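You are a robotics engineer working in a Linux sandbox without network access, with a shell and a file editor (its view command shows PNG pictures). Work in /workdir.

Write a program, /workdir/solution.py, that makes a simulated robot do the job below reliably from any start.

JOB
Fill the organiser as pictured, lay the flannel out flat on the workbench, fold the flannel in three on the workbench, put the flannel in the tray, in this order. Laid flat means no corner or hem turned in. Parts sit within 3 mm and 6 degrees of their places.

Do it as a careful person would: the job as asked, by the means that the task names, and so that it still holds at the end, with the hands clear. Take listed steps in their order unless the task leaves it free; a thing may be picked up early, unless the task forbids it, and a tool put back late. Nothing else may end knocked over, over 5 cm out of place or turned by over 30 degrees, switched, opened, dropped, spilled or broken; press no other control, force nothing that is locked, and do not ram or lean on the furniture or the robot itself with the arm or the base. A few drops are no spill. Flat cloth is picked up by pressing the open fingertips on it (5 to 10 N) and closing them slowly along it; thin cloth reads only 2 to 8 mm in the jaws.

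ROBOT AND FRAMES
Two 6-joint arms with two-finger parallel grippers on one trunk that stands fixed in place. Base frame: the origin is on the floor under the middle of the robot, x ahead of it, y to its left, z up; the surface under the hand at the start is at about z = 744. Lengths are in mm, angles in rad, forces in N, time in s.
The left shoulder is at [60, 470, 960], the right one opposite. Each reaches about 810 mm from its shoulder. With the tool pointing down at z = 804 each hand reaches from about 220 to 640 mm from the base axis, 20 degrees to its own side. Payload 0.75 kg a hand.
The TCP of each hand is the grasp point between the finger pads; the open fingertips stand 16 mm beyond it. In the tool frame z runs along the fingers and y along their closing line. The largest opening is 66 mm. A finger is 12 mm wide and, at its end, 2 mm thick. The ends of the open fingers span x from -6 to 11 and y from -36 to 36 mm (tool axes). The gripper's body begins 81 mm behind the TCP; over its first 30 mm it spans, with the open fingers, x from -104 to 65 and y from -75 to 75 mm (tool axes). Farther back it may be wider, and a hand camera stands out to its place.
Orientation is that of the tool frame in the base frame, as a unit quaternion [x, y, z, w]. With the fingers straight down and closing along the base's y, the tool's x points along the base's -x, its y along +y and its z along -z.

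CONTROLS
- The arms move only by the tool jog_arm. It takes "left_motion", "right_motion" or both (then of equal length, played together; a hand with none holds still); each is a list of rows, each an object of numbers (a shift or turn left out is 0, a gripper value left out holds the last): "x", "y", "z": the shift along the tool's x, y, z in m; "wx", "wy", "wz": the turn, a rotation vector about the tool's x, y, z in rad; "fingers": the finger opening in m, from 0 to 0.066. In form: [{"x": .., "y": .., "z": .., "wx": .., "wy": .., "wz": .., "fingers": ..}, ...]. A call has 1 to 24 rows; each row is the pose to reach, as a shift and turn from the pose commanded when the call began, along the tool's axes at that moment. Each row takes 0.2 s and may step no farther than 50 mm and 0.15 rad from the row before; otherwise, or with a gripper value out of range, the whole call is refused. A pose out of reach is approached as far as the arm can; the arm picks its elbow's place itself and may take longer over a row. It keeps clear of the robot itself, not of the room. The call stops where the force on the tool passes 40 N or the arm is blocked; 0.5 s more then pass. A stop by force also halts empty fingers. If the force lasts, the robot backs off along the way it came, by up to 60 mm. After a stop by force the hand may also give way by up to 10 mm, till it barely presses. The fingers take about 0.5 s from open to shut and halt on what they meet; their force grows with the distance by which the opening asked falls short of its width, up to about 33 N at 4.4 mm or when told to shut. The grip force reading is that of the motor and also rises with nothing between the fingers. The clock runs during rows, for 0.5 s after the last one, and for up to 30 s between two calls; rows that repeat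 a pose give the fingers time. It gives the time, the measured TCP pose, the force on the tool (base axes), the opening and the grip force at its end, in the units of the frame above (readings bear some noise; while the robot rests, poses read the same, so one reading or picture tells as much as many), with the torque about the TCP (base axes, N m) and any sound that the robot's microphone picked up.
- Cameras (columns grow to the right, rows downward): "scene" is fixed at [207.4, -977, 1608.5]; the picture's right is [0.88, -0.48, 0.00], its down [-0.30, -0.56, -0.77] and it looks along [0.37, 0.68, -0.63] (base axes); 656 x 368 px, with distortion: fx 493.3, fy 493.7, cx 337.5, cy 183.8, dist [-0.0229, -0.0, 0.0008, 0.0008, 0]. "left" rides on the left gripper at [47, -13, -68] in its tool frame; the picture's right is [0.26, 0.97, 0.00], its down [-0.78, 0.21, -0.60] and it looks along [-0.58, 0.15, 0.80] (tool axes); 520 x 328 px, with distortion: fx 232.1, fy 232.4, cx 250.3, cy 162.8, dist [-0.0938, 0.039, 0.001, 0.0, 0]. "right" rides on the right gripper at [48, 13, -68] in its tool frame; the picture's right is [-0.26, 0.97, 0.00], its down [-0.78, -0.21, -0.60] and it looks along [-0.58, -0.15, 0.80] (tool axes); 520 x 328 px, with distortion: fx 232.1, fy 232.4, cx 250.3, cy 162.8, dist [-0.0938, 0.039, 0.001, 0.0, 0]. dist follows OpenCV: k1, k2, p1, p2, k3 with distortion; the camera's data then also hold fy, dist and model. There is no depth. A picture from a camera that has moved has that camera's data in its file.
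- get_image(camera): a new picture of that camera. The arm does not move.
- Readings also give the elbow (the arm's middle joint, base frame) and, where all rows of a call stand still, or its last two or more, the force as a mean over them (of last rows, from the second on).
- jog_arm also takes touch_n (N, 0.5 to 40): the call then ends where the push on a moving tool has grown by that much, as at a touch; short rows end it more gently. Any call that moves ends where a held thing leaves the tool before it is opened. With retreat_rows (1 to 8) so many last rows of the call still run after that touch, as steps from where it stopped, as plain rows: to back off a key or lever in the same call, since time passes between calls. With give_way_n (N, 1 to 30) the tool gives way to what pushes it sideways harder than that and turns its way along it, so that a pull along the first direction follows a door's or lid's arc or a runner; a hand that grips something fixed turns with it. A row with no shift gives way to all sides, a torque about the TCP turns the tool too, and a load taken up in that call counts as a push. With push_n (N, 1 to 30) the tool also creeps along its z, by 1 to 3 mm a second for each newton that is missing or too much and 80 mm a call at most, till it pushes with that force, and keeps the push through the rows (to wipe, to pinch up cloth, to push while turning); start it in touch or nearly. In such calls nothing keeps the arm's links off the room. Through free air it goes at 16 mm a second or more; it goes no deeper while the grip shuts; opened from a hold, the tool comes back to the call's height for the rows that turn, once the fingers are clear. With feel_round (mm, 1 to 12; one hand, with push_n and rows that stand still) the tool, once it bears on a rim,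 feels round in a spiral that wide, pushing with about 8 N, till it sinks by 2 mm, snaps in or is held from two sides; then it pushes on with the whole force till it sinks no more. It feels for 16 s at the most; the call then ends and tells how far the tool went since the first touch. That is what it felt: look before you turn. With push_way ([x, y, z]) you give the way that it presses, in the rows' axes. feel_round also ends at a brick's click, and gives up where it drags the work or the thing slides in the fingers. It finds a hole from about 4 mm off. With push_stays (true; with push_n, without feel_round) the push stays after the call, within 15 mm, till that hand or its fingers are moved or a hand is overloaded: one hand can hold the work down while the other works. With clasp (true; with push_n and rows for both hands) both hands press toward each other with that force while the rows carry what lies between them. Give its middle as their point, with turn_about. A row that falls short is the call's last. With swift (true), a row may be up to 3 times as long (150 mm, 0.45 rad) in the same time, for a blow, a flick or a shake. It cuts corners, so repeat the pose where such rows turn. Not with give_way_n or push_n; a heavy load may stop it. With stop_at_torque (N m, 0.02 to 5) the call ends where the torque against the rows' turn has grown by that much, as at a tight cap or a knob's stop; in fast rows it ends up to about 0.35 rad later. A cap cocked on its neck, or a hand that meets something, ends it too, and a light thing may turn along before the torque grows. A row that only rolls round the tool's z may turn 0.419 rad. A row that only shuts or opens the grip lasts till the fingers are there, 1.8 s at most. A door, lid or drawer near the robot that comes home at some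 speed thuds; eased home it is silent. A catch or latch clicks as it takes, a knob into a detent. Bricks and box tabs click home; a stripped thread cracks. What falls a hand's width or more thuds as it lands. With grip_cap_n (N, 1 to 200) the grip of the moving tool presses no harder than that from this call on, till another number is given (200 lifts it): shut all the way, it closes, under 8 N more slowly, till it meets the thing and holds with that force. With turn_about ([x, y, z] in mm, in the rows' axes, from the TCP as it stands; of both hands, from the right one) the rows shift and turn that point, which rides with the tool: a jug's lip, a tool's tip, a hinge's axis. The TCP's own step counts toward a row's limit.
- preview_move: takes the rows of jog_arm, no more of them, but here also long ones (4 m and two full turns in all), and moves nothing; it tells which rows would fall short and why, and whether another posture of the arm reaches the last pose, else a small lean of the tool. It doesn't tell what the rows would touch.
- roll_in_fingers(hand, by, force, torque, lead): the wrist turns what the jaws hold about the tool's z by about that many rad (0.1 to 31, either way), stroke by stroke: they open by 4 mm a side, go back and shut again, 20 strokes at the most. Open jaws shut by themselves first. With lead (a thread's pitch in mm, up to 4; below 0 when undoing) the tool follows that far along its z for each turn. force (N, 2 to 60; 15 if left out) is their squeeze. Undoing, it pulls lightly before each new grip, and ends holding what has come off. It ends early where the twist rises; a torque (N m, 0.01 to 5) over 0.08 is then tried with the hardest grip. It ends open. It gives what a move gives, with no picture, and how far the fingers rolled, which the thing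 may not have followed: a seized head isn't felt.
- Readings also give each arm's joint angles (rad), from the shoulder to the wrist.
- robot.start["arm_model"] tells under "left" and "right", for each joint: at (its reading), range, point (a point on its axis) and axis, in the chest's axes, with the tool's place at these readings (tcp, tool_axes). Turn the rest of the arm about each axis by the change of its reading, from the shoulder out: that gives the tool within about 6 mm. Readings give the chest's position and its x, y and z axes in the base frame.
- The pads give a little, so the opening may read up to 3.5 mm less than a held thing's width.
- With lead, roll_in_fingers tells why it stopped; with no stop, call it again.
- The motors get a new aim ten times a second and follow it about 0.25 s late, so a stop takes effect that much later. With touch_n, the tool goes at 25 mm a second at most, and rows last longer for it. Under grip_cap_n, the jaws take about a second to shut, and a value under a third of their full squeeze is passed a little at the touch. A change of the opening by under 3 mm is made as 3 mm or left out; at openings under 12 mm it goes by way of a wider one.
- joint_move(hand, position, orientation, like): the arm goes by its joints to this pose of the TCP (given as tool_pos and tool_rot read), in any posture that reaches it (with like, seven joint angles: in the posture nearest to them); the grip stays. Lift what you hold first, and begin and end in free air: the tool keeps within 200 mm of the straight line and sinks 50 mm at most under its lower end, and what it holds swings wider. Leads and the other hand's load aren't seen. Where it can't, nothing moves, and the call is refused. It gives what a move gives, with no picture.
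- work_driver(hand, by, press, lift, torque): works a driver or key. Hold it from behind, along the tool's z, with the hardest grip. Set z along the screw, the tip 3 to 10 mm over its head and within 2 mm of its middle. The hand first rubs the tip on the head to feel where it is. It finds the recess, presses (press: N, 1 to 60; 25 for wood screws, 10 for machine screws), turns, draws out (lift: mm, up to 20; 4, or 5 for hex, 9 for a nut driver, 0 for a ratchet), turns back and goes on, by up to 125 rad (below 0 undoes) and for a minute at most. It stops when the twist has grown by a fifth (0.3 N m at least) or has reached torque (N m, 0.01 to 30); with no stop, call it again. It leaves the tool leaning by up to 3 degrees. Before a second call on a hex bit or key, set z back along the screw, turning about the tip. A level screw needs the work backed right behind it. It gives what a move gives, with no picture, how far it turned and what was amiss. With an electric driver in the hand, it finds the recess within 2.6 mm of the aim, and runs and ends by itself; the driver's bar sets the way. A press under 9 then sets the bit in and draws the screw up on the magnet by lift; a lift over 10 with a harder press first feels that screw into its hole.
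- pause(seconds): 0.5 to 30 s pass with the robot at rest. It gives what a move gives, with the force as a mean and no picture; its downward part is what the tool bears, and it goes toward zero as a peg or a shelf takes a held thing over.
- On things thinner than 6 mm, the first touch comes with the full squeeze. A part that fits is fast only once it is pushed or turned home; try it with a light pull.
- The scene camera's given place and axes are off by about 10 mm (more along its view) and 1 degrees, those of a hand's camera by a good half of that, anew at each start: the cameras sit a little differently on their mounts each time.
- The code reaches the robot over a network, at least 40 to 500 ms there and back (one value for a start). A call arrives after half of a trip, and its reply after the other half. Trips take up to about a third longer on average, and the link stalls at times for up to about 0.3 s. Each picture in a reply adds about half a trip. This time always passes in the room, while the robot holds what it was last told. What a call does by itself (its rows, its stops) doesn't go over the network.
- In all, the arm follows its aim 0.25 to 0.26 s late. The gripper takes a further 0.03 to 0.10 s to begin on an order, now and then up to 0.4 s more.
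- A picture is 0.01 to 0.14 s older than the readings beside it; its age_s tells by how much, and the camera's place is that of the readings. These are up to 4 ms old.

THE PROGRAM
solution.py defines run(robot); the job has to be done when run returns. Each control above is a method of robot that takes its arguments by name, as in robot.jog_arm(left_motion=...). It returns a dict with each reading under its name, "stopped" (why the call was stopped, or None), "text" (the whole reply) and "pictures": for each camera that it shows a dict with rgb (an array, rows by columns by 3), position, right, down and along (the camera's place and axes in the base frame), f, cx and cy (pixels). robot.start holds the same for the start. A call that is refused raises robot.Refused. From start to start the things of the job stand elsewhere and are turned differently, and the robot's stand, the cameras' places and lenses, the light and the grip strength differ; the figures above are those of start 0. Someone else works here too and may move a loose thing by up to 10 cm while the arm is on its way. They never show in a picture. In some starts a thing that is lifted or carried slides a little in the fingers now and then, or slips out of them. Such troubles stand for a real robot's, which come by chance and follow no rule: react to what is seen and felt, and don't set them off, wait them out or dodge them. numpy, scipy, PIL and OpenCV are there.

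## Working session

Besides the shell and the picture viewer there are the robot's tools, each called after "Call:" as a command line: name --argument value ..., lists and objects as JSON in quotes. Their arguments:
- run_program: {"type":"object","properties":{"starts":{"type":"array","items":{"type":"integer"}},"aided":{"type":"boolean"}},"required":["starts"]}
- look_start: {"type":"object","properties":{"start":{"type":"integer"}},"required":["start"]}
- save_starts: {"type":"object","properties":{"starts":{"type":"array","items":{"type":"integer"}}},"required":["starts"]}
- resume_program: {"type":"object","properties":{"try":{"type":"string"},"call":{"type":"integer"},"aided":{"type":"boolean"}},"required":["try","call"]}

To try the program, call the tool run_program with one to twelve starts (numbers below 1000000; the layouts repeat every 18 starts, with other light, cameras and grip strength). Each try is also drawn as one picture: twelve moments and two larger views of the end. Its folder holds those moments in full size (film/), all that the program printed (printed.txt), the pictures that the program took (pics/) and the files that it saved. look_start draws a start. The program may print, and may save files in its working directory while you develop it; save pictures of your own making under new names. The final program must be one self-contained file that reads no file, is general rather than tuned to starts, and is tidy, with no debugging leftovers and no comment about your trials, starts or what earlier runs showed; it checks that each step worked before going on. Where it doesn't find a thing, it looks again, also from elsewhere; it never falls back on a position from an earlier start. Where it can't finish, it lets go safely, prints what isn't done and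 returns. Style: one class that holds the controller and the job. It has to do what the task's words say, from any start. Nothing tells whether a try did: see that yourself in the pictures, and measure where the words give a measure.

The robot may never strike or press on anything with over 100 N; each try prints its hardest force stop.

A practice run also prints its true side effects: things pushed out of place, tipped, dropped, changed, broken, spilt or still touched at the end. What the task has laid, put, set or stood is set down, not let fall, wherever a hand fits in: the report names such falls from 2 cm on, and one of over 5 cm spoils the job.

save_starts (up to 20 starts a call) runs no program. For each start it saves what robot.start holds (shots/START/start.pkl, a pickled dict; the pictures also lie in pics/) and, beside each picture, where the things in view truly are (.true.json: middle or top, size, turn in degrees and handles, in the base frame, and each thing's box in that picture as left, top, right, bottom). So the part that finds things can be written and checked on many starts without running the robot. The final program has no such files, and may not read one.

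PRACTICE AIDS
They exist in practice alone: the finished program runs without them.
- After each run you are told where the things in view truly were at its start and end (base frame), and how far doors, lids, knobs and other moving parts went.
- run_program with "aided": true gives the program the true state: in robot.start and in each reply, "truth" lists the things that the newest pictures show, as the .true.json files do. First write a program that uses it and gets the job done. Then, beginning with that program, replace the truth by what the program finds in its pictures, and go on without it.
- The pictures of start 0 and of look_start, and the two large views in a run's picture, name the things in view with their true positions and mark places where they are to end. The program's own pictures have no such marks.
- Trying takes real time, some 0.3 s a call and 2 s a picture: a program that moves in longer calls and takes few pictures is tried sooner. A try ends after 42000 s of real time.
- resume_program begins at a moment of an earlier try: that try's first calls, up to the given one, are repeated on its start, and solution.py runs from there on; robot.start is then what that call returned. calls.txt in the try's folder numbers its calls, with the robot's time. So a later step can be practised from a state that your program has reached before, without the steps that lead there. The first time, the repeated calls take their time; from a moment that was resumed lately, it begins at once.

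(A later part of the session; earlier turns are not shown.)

View /workdir/tmp/a.png

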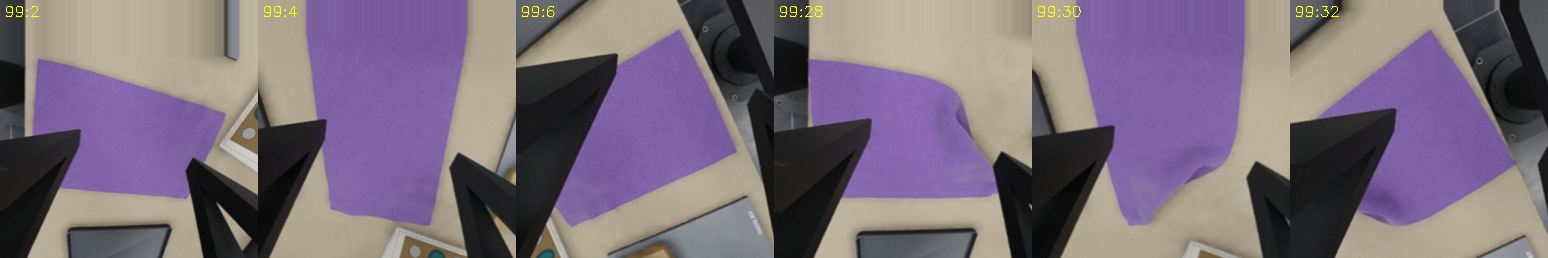

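```bash
cd /workdir && ls && wc -l src/* && cat build.py && cat e18.py && cat e16.py && tail -30 runs/044_start99/out.txt 2>/dev/null; ls runs/044_start99
```

```text
build.py
cases
cv.py
cw.py
dev.py
ds.py
e1.py
e10.py
e11.py
e12.py
e13.py
e14.py
e15.py
e16.py
e17.py
e18.py
e2.py
e3.py
e4.py
e5.py
e6.py
e7.py
e8.py
e9.py
exp_base.py
fing.py
hs.py
insp
job.py
kin.py
lay.py
lib.py
mont.py
mv.py
o.sh
o2.py
o3.py
oc.sh
off.py
pics
pn.py
pnp.py
pv.py
rp.py
runs
shots
solution.py
src
start0
sub.py
t1.py
t10.py
t11.py
t12.py
t13.py
t14.py
t15.py
t16.py
t17.py
t18.py
t19.py
t2.py
t20.py
t21.py
t22.py
t23.py
t24.py
t25.py
t26.py
t27.py
t28.py
t29.py
t3.py
t30.py
t31.py
t32.py
t33.py
t34.py
t35.py
t4.py
t5.py
t6.py
t7.py
t8.py
t9.py
tab.py
tmp
tr.py
    22 src/00_head.py
    25 src/05_init.py
    73 src/10_math.py
   224 src/20_arm.py
   153 src/30_pictures.py
   273 src/40_calib.py
    44 src/45_clear.py
   268 src/50_parts.py
   352 src/60_fill.py
   178 src/70_seecloth.py
   282 src/80_cloth.py
    90 src/85_tray.py
    61 src/90_run.py
  2045 total
"""build.py                 -> final solution.py
   build.py exp.py [run mark] -> dev solution (dev.py + exp.py's main(job)); with run/mark embeds the state for resume_program"""
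import sys,glob,pickle,base64,zlib
body=''.join(open(f).read() for f in sorted(glob.glob('src/*.py'))).rstrip()+'\n'
open('job.py','w').write(body)
if len(sys.argv)==1:
    open('solution.py','w').write(body+'\n\ndef run(robot):\n    FacialJob(robot).run()\n')
elif sys.argv[1]!='-':
    s=body+open('dev.py').read()+open(sys.argv[1]).read()
    if len(sys.argv)>2:
        n,st=pickle.load(open(f'runs/{sys.argv[2]}/log.pkl','rb'))['marks'][sys.argv[3]]
        n+=int(open(f'runs/{sys.argv[2]}/calls.txt').read().strip().split('\n')[-1].split()[0])-len(pickle.load(open(f'runs/{sys.argv[2]}/log.pkl','rb'))['log'])+1
        s+=f"\nFROM={dict(flat=1,fold1=2,fold2=3).get(sys.argv[3],0)}"; s+=f'\nSTATE={base64.b64encode(zlib.compress(pickle.dumps(st)))!r}\n'; print('resume at call',n)
    open('solution.py','w').write(s); compile(s,'s','exec')

def lose(j,hand,k):
    old=j.lead_cloth
    def lead(stops,speed=70,turning_back=1):
        j.lead_cloth=old; ot=j.travel; c=[0]
        def tr(*a,**kw):
            r=ot(*a,**kw); c[0]+=1
            if c[0]==k: j.travel=ot; j.grip({hand:30},2); j.grip({hand:0},2); j.say('LOSE',hand,k,j.arms[hand].opening)
            return r
        j.travel=tr; return old(stops,speed,turning_back)
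    j.lead_cloth=lead
def main(j):
    j.held=None
    j.see_cloth(j.lane[:3,3])
    for hand,k in CASES:
        lose(j,hand,k); j.hang_up([h for h in j.find_hems(j.cloth) if h[1]>0]); j.see_lane(); j.mark(f'lost{k}'); j.spread(); j.say('RECOVERED')
CASES=[('left',5),('right',4),('left',2),('right',3)]

def main(j):
    if STATE:
        j.held=None
        j.see_cloth(j.lane[:3,3])
        if FROM<2: return j.put_away_flannel()
        if FROM<3: j.say('fold2',j.fold(1))
        j.say('stowed',j.stow())
    else: j.run()
    j.robot.get_image(camera='scene'); j.move('left', j.vantage('left', j.landmark('organiser')[:3,3], 260, 0, 20)); j.robot.get_image(camera='left')
    T=j.truth()
    if T:
        o=T['facial organiser']; F=j.frame((*o['centre'][:2],o['foot_top_z'][1]),j.turn('Z',o['yaw']+90))
        j.say('FINAL',*[f"{norm(j.apply(inv(F),T[TN[n]]['centre'])[:2]-j.HOLES[n][:2]):.0f}/{j.true_spin(n)*(n!='cup'):.0f}/{T[TN[n]]['tilt']}/{T[TN[n]]['foot_top_z'][0]-F[2,3]+16:.0f}".replace('-0','0') for n in j.HOLES])
        t=T['tray']; j.say('INTRAY',j.apply(inv(j.frame((*t['centre'][:2],0),j.turn('Z',t['yaw']+90))),T['flannel']['own_corners'])[:,:2].round().astype(int).tolist())
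         ~~~~^^^^^
  File "solution.py", line 2132, in main
    lose(j,hand,k); j.hang_up([h for h in j.find_hems(j.cloth) if h[1]>0]); j.see_lane(); j.mark(f'lost{k}'); j.spread(); j.say('RECOVERED')
                                                                                          ~~~~~~^^^^^^^^^^^^
  File "solution.py", line 2066, in mark
    s.robot.marks[name] = (s.n(), copy.deepcopy({k: v for k, v in s.__dict__.items() if k not in ('robot', 'views', 'keep', 'cloth')})); s.say('MARK', name)
                                  ~~~~~~~~~~~~~^^^^^^^^^^^^^^^^^^^^^^^^^^^^^^^^^^^^^^^^^^^^^^^^^^^^^^^^^^^^^^^^^^^^^^^^^^^^^^^^^^^^^^^
    y = copier(x, memo)
    y[deepcopy(key, memo)] = deepcopy(value, memo)
                             ~~~~~~~~^^^^^^^^^^^^^
    y = copier(x, memo)
    return type(x)(x.__func__, deepcopy(x.__self__, memo))
                               ~~~~~~~~^^^^^^^^^^^^^^^^^^
    y = _reconstruct(x, memo, *rv)
    state = deepcopy(state, memo)
    y = copier(x, memo)
    y[deepcopy(key, memo)] = deepcopy(value, memo)
                             ~~~~~~~~^^^^^^^^^^^^^
    y = copier(memo)
TypeError: Rec.__getattr__.<locals>.call() takes 0 positional arguments but 1 was given

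calls.txt
film
film.png
log.pkl
out.txt
pics
printed.txt
solution.py
```

```bash
cd /workdir && cat src/00_head* src/05_init* src/10_math* src/20_arm*
```

```text
"""Fill the facial organiser, then spread the flannel, fold it in three and put it in the tray.

Lengths are in mm and poses are 4x4 matrices in the base frame. Joint angles are in rad; other
angles are in degrees.
"""
import functools
import itertools
import re
from types import SimpleNamespace

import cv2
import numpy as np
from numpy.linalg import inv, norm
from scipy.spatial.transform import Rotation


class FacialJob:
    """The controller of both arms and the job that it does."""

    class Trouble(Exception):
        """Something that keeps the job from going on."""

    def __init__(self, robot):
        self.robot = robot
        start = robot.start
        self.bench = 744.0
        self.places, self.parts, self.sightings, self.seated = {}, {}, [], []
        self.held = self.grasp = self.front = self.lane = self.cloth = None
        self.done = 0
        self.arms = {}
        for hand in self.HANDS:
            model = start["arm_model"][hand]
            self.arms[hand] = SimpleNamespace(
                shoulder=self.frame(np.round(np.add(start["chest position"], model["point"][1]))),
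                limits=np.array(model["range"])[self.JOINTS] + np.outer(self.JOINT_RESERVE, (1, -1)),
                errors=np.zeros(17), lead=np.zeros((2, 6)),
                aim_unsure=True, drift=np.eye(4), tints=np.empty((0, 2)), cast=np.zeros(2), level=self.BENCH_LEVEL)
        self.read(start)
        for hand, arm in self.arms.items():
            arm.aim = self.aim_for(arm, arm.q, 0)
            arm.mount = inv(arm.read) @ self.given_camera(start["pictures"][hand])

    @classmethod
    def given_camera(cls, picture):
        axes = np.column_stack([picture["right"], picture["down"], picture["along"]])
        return cls.frame(picture["position"], Rotation.from_matrix(axes).as_matrix())

    # ------------------------------------------------------------------ geometry

    @staticmethod
    def frame(position=(0, 0, 0), rotation=None):
        pose = np.eye(4)
        pose[:3, 3] = position
        if rotation is not None:
            pose[:3, :3] = rotation
        return pose

    @staticmethod
    def turn(axes, *degrees):
        """The rotation by the given angles about moving axes, such as "ZY"."""
        return Rotation.from_euler(axes, degrees, degrees=True).as_matrix().reshape(3, 3)

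    @classmethod
    def twist(cls, vector):
        """The pose for a shift and a rotation vector."""
        return cls.frame(vector[:3], Rotation.from_rotvec(vector[3:]).as_matrix())

    @staticmethod
    def untwist(pose):
        return np.r_[pose[:3, 3], Rotation.from_matrix(pose[:3, :3]).as_rotvec()]

    @classmethod
    def between(cls, first, second, share):
        return first @ cls.twist(cls.untwist(inv(first) @ second) * share)

    @classmethod
    def raised(cls, pose, height):
        return cls.frame((0, 0, height)) @ pose

    @classmethod
    def downward(cls, yaw=0.0, pitch=0.0, roll=0.0):
        """A tool orientation; a pitch above zero points the fingers back under the camera."""
        return cls.turn("ZYX", yaw, pitch, roll) @ np.diag([-1.0, 1.0, -1.0])

    @staticmethod
    def apply(pose, points):
        return np.asarray(points, float) @ pose[:3, :3].T + pose[:3, 3]

    @staticmethod
    def unit(vectors):
        return vectors / np.maximum(norm(vectors, axis=-1, keepdims=True), 1e-9)

    @staticmethod
    def bearing(vector):
        return float(np.degrees(np.arctan2(vector[1], vector[0])))

    @classmethod
    def place_of(cls, pose):
        """A pose's x, y and yaw."""
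        return np.r_[pose[:2, 3], cls.bearing(pose[:, 0])]

    @staticmethod
    def wrap(degrees, period=360.0):
        return (degrees + period / 2) % period - period / 2

    @staticmethod
    def solve(misfit, start, softness, spread, rounds=3):
        """Robust Gauss-Newton. The unknowns are expected within `spread` of zero.

        Gives the unknowns and the information that the misfit holds about them.
        """
        x = np.array(start, float)
        for _ in range(rounds):
            base = misfit(x)
            slope = np.array([misfit(x + d) - base for d in np.diag(spread * 1e-3)]).T / (spread * 1e-3)
            weighted = slope.T / (1 + (base / softness) ** 2)
            information = weighted @ slope
            x -= np.linalg.solve(information + np.diag(spread ** -2.0), weighted @ base + x / spread ** 2)
        return x, information

    # ------------------------------------------------------------------ arms

    HANDS = ("left", "right")
    SIDE = {"left": 1, "right": -1}
    JOINTS = [0, 1, 3, 4, 5, 6]
    JOINT_SIGN = {"left": np.array([-1, 1, 1, -1, 1, -1]), "right": np.ones(6)}
    UPPER_ARM, ELBOW_OFFSET, FOREARM, WRIST = 300.0, 59.5, 300.0, 199.7
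    JOINT_RESERVE = (0.07, 0.03, 0.07, 0.07, 0.07, 0.07)
    LEAST_STEP = np.array([0.4, 0.6, 0.6, 1.2, 1.2, 3]) * 1e-3
    STIFFNESS = np.array([100, 265, 227, 60, 45, 40])
    WIDE = 66.0
    HEADROOM = 125.0
    TIP = np.array([3.0, 0.0, 16.5])
    # The hand's outermost corners in the tool frame, and x and z of the deck's upper edge from the shoulders.
    CORNERS = [(x, side * y, z) for side in (-1, 1)
               for x, y, z in [(-20, 75, -81), (16, 75, -81), (65, 24, -68), (-106, 23, -92), (-15, 50, -45), (3, 30, 16)]]
    DECK_EDGE = (115.0, -115.0)

    def chain(self, q):
        """The tool pose relative to the shoulder."""
        q = np.degrees(q)
        upper = self.turn("ZY", *q[:2])
        fore = self.turn("ZY", q[0], q[1] + q[2])
        tool = fore @ self.turn("ZYZ", *q[3:])
        elbow = upper @ [self.ELBOW_OFFSET, 0, self.UPPER_ARM]
        return self.frame(elbow + fore[:, 2] * self.FOREARM + tool[:, 2] * self.WRIST, tool)

    def unchain(self, pose):
        """The joint angles for a tool pose relative to the shoulder; stretched if it is too far."""
        wrist = pose[:3, 3] - self.WRIST * pose[:3, 2]
        upper, fore = np.hypot(self.ELBOW_OFFSET, self.UPPER_ARM), self.FOREARM
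        crook = np.arctan2(self.ELBOW_OFFSET, self.UPPER_ARM)
        bend = np.arccos(np.clip((wrist @ wrist - upper ** 2 - fore ** 2) / (2 * upper * fore), -1, 1))
        waist = np.arctan2(wrist[1], wrist[0])
        lean = np.arctan2(norm(wrist[:2]), wrist[2]) - np.arctan2(fore * np.sin(bend), upper + fore * np.cos(bend))
        rest = self.turn("ZY", *np.degrees([waist, lean + bend])).T @ pose[:3, :3]
        return np.array([waist, lean - crook, bend + crook, np.arctan2(rest[1, 2], rest[0, 2]),
                         np.arccos(np.clip(rest[2, 2], -1, 1)), np.arctan2(rest[2, 1], -rest[2, 0])])

    def shoulder(self, hand, errors=None):
        errors = self.arms[hand].errors if errors is None else errors
        return self.arms[hand].shoulder @ self.twist(np.r_[errors[12:17], 0])

    def mount(self, hand, errors=None):
        """The pose of the hand's camera in its tool frame."""
        errors = self.arms[hand].errors if errors is None else errors
        return self.arms[hand].mount @ self.twist(errors[6:12])

    def tool(self, hand, q=None, errors=None):
        """The calibrated tool pose for joint readings, by default the present ones."""
        arm = self.arms[hand]
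        errors = arm.errors if errors is None else errors
        return self.shoulder(hand, errors) @ self.chain((arm.q if q is None else q) + errors[:6])

    def joints(self, hand, pose):
        """The joint readings at which the tool truly has this pose."""
        return self.unchain(inv(self.shoulder(hand)) @ pose) - self.arms[hand].errors[:6]

    def clears_deck(self, hand, pose):
        """Whether the hand keeps off the deck that the arms stand on, both truly and as the robot reads it."""
        places = inv(self.arms[hand].shoulder) @ pose, self.chain(self.joints(hand, pose))
        return all((self.apply(place, self.CORNERS)[:, ::2] > self.DECK_EDGE).any(1).all() for place in places)

    def reaches(self, hand, pose):
        """Whether the pose lies clear of the joints' limits, of a stretched elbow or wrist and of the robot itself."""
        q, limits = self.joints(hand, pose), self.arms[hand].limits
        body = self.apply(pose, [(0, 0, 0), (0, 0, -self.WRIST), (-30, 0, -110)]) - self.arms[hand].shoulder[:3, 3]
        return bool(np.all(q > limits[:, 0]) and np.all(q < limits[:, 1])
                    and 0.4 < q[2] < 2.62 and q[4] > 0.35 and abs(q[3]) < 1.9
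                    and norm(body[:, :2], axis=1).min() > 150 and self.clears_deck(hand, pose))

    def at_ease(self, hand, pose):
        """Whether the elbow is well bent, or else the hand leans far. A stretched arm reads friction as a great force."""
        return self.joints(hand, pose)[2] > np.interp(180 - self.tilt(pose), (30, 39), (0.78, 0.5))

    def allows(self, hand, pose):
        """Whether the robot itself finds that the arm can go to a pose from above."""
        arm, rows, last = self.arms[hand], [], np.zeros(6)
        for stop in self.line(hand, self.tool(hand), self.raised(pose, 100), np.linspace(0.2, 1, 5)) + [pose]:
            move = self.untwist(inv(arm.aim) @ self.aim_for(arm, self.joints(hand, stop), 0))
            if norm(move[3:] - last[3:]) > np.pi:
                move[3:] *= 1 - 2 * np.pi / norm(move[3:])
            rows, last = rows + [self.row(move)], move
        short = re.search(r"short: row ([\d, ]+)", self.robot.preview_move(**{hand + "_motion": rows})["text"])
        return not short or str(len(rows)) not in short[1]

    def pressing(self, hand, pose, force, point=TIP):
        """The pose to go to, so that the soft joints press a point of the tool down with this force at the given pose."""
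        q = self.joints(hand, pose)
        heights = np.array([self.apply(self.tool(hand, q + step), point)[2] for step in np.eye(7, 6) * 1e-3])
        return self.tool(hand, q - (heights[:6] - heights[6]) * force / self.STIFFNESS)

    def read(self, reply):
        """Take over the readings of a reply."""
        for hand, arm in self.arms.items():
            arm.read = self.frame(reply[hand + "_tool_pos"],
                                  Rotation.from_quat(reply[hand + "_tool_rot"]).as_matrix())
            arm.posture = list(reply[hand + "_joint angles"])
            motors = np.array(arm.posture)[self.JOINTS] * self.JOINT_SIGN[hand]
            derived = self.unchain(inv(arm.shoulder) @ arm.read)
            arm.q = derived if np.abs(derived - motors).max() < 0.02 else motors
            arm.opening = reply[hand + "_opening"]
            arm.force = np.array(reply[hand + "_contact_force"], float)

    @staticmethod
    def row(move):
        return dict(zip(("x", "y", "z", "wx", "wy", "wz"), map(float, move * [1e-3, 1e-3, 1e-3, 1, 1, 1])))

    def anchor(self, hand):
        """Set the robot's commanded pose to the arm's aim, since a stop changes it by an unknown amount."""
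        arm = self.arms[hand]
        try:
            reply = self.robot.joint_move(hand=hand, position=arm.aim[:3, 3].tolist(), like=arm.posture,
                                          orientation=Rotation.from_matrix(arm.aim[:3, :3]).as_quat().tolist())
        except self.robot.Refused as e:
            self.say('anchor refused', e)
            arm.aim = self.aim_for(arm, arm.q, 0)
            return
        self.read(reply)
        arm.aim_unsure = bool(reply["stopped"])

    def send(self, aims, fingers=None, **options):
        """Play lists of aims (uncalibrated poses, by hand). Gives why it was stopped, or None."""
        for hand in aims:
            if self.arms[hand].aim_unsure:
                self.anchor(hand)
        fingers = fingers or {}
        count = len(next(iter(aims.values())))
        steps, last = [], {hand: self.arms[hand].aim for hand in aims}
        for k in range(count):
            moves = [self.untwist(inv(last[hand]) @ aims[hand][k]) for hand in aims]
            cuts = int(max(max(norm(m[:3]) / 48, norm(m[3:]) / 0.145) for m in moves)) + 1
            steps += [(k, {hand: self.between(last[hand], aims[hand][k], cut / cuts) for hand in aims})
                      for cut in range(1, cuts + 1)]
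            last = steps[-1][1]
        for first in range(0, len(steps), 24):
            batch, motions = steps[first:first + 24], {}
            for hand in aims:
                rows = motions[hand + "_motion"] = []
                for k, poses in batch:
                    rows.append(self.row(self.untwist(inv(self.arms[hand].aim) @ poses[hand])))
                    if hand in fingers:
                        opening = np.broadcast_to(fingers[hand], count)[k]
                        rows[-1]["fingers"] = float(np.clip(opening, 0, self.WIDE)) / 1000
            reply = self.robot.jog_arm(**motions, **options)
            self.read(reply)
            for hand, arm in self.arms.items():
                astray = bool(reply["stopped"]) or f"{hand} hand out of reach" in reply["text"]
                arm.aim_unsure |= astray
                if hand in aims:
                    arm.aim = self.aim_for(arm, arm.q, 0) if astray else batch[-1][1][hand]
            if reply["stopped"] or "out of reach" in reply["text"]:
                return reply["stopped"] or "out of reach"
        return None

    def aim_for(self, arm, q, way):
        """The aim that brings the joints to these readings against weight and friction, going the given ways."""
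        reach = np.sin(q[1])
        sag = np.array([0, 14.3 + 14.2 * reach, 7.3, 0, 0, 0])
        friction = np.array([2.4, 11.1 + 8.8 * reach, 7.6, 4.2, 4.4, 3.5])
        learnt = (arm.lead[0] * (1 - way) + arm.lead[1] * (1 + way)) / 2
        return arm.shoulder @ self.chain(q + (way * friction - sag) / 1000 + learnt)

    def follow(self, paths, fingers=None, free=True, **options):
        """Lead the tools through calibrated poses. What is left over after a move through free air is learnt."""
        aims, ends = {}, {}
        for hand, path in paths.items():
            arm = self.arms[hand]
            aims[hand], before, way = [], arm.q, np.zeros(6)
            for pose in path:
                q = self.joints(hand, pose)
                moves = np.abs(q - before) > self.LEAST_STEP
                way, before = np.where(moves, np.sign(q - before), way), np.where(moves, q, before)
                aims[hand].append(self.aim_for(arm, q, way))
            ends[hand] = q, way
        stopped = self.send(aims, fingers, **options)
        for hand, (q, way) in ends.items():
            arm = self.arms[hand]
            if free and not arm.aim_unsure and np.abs(q - arm.q).max() < 0.025:
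                share = np.where([way < 0, way > 0], 0.35, 0.15 * np.abs(way))
                arm.lead = np.clip(arm.lead + share * np.clip(q - arm.q, -0.015, 0.015), -0.03, 0.03)
        return stopped

    def line(self, hand, start, goal, shares):
        """Poses on a straight line, turning the way round that the wrist can go."""
        first, last = self.joints(hand, start), self.joints(hand, goal)
        return [self.frame(start[:3, 3] + (goal[:3, 3] - start[:3, 3]) * share,
                           self.tool(hand, first + (last - first) * share)[:3, :3]) for share in shares]

    def travel(self, routes, speed=180.0, fingers=None, free=True, **options):
        """Move one or both hands through equally many waypoints, easing in and out."""
        routes = {hand: [self.tool(hand)] + list(route) for hand, route in routes.items()}
        spans = []
        for hand, route in routes.items():
            q = np.array([self.joints(hand, pose) for pose in route])
            lengths = norm(np.diff([pose[:3, 3] for pose in route], axis=0), axis=1)
            spans.append(np.maximum(lengths / (speed * 0.2), np.abs(np.diff(q, axis=0)).max(1) / 0.125))
        marks = np.r_[0, np.cumsum(np.max(spans, axis=0) + 1e-6)]
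        count = int(marks[-1]) + (1 if marks[-1] < 0.5 else 2)
        pace = np.minimum(np.minimum(np.arange(count) + 1, np.arange(count)[::-1] + 0.6), 2.0)
        progress = np.interp(np.cumsum(pace) / pace.sum() * marks[-1], marks, np.arange(len(marks)))
        legs = np.minimum(progress.astype(int), len(marks) - 2)
        paths = {hand: [pose for leg in np.unique(legs)
                        for pose in self.line(hand, route[leg], route[leg + 1], progress[legs == leg] - leg)]
                 for hand, route in routes.items()}
        return self.follow(paths, fingers, free, **options)

    def move(self, hand, *route, speed=180.0, opening=None, free=True, **options):
        fingers = None if opening is None else {hand: opening}
        return self.travel({hand: route}, speed, fingers, free, **options)

    def settle(self, goals, within=1.0, point=TIP, tries=6):
        """Nudge the tools till a point on them lies over its goal; the height counts less."""
        for _ in range(tries):
            astray = {hand: [goal] for hand, goal in goals.items()
                      if norm((self.apply(goal, point) - self.apply(self.tool(hand), point)) * [1, 1, 0.4]) > within}
            if not astray or self.follow(astray):
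                break

    def grip(self, openings, rows=1, **options):
        """Move the fingers evenly to the openings while the arms hold still."""
        fingers = {hand: np.linspace(self.arms[hand].opening, opening, rows + 1)[1:]
                   for hand, opening in openings.items()}
        return self.send({hand: [self.arms[hand].aim] * rows for hand in openings}, fingers, **options)
```

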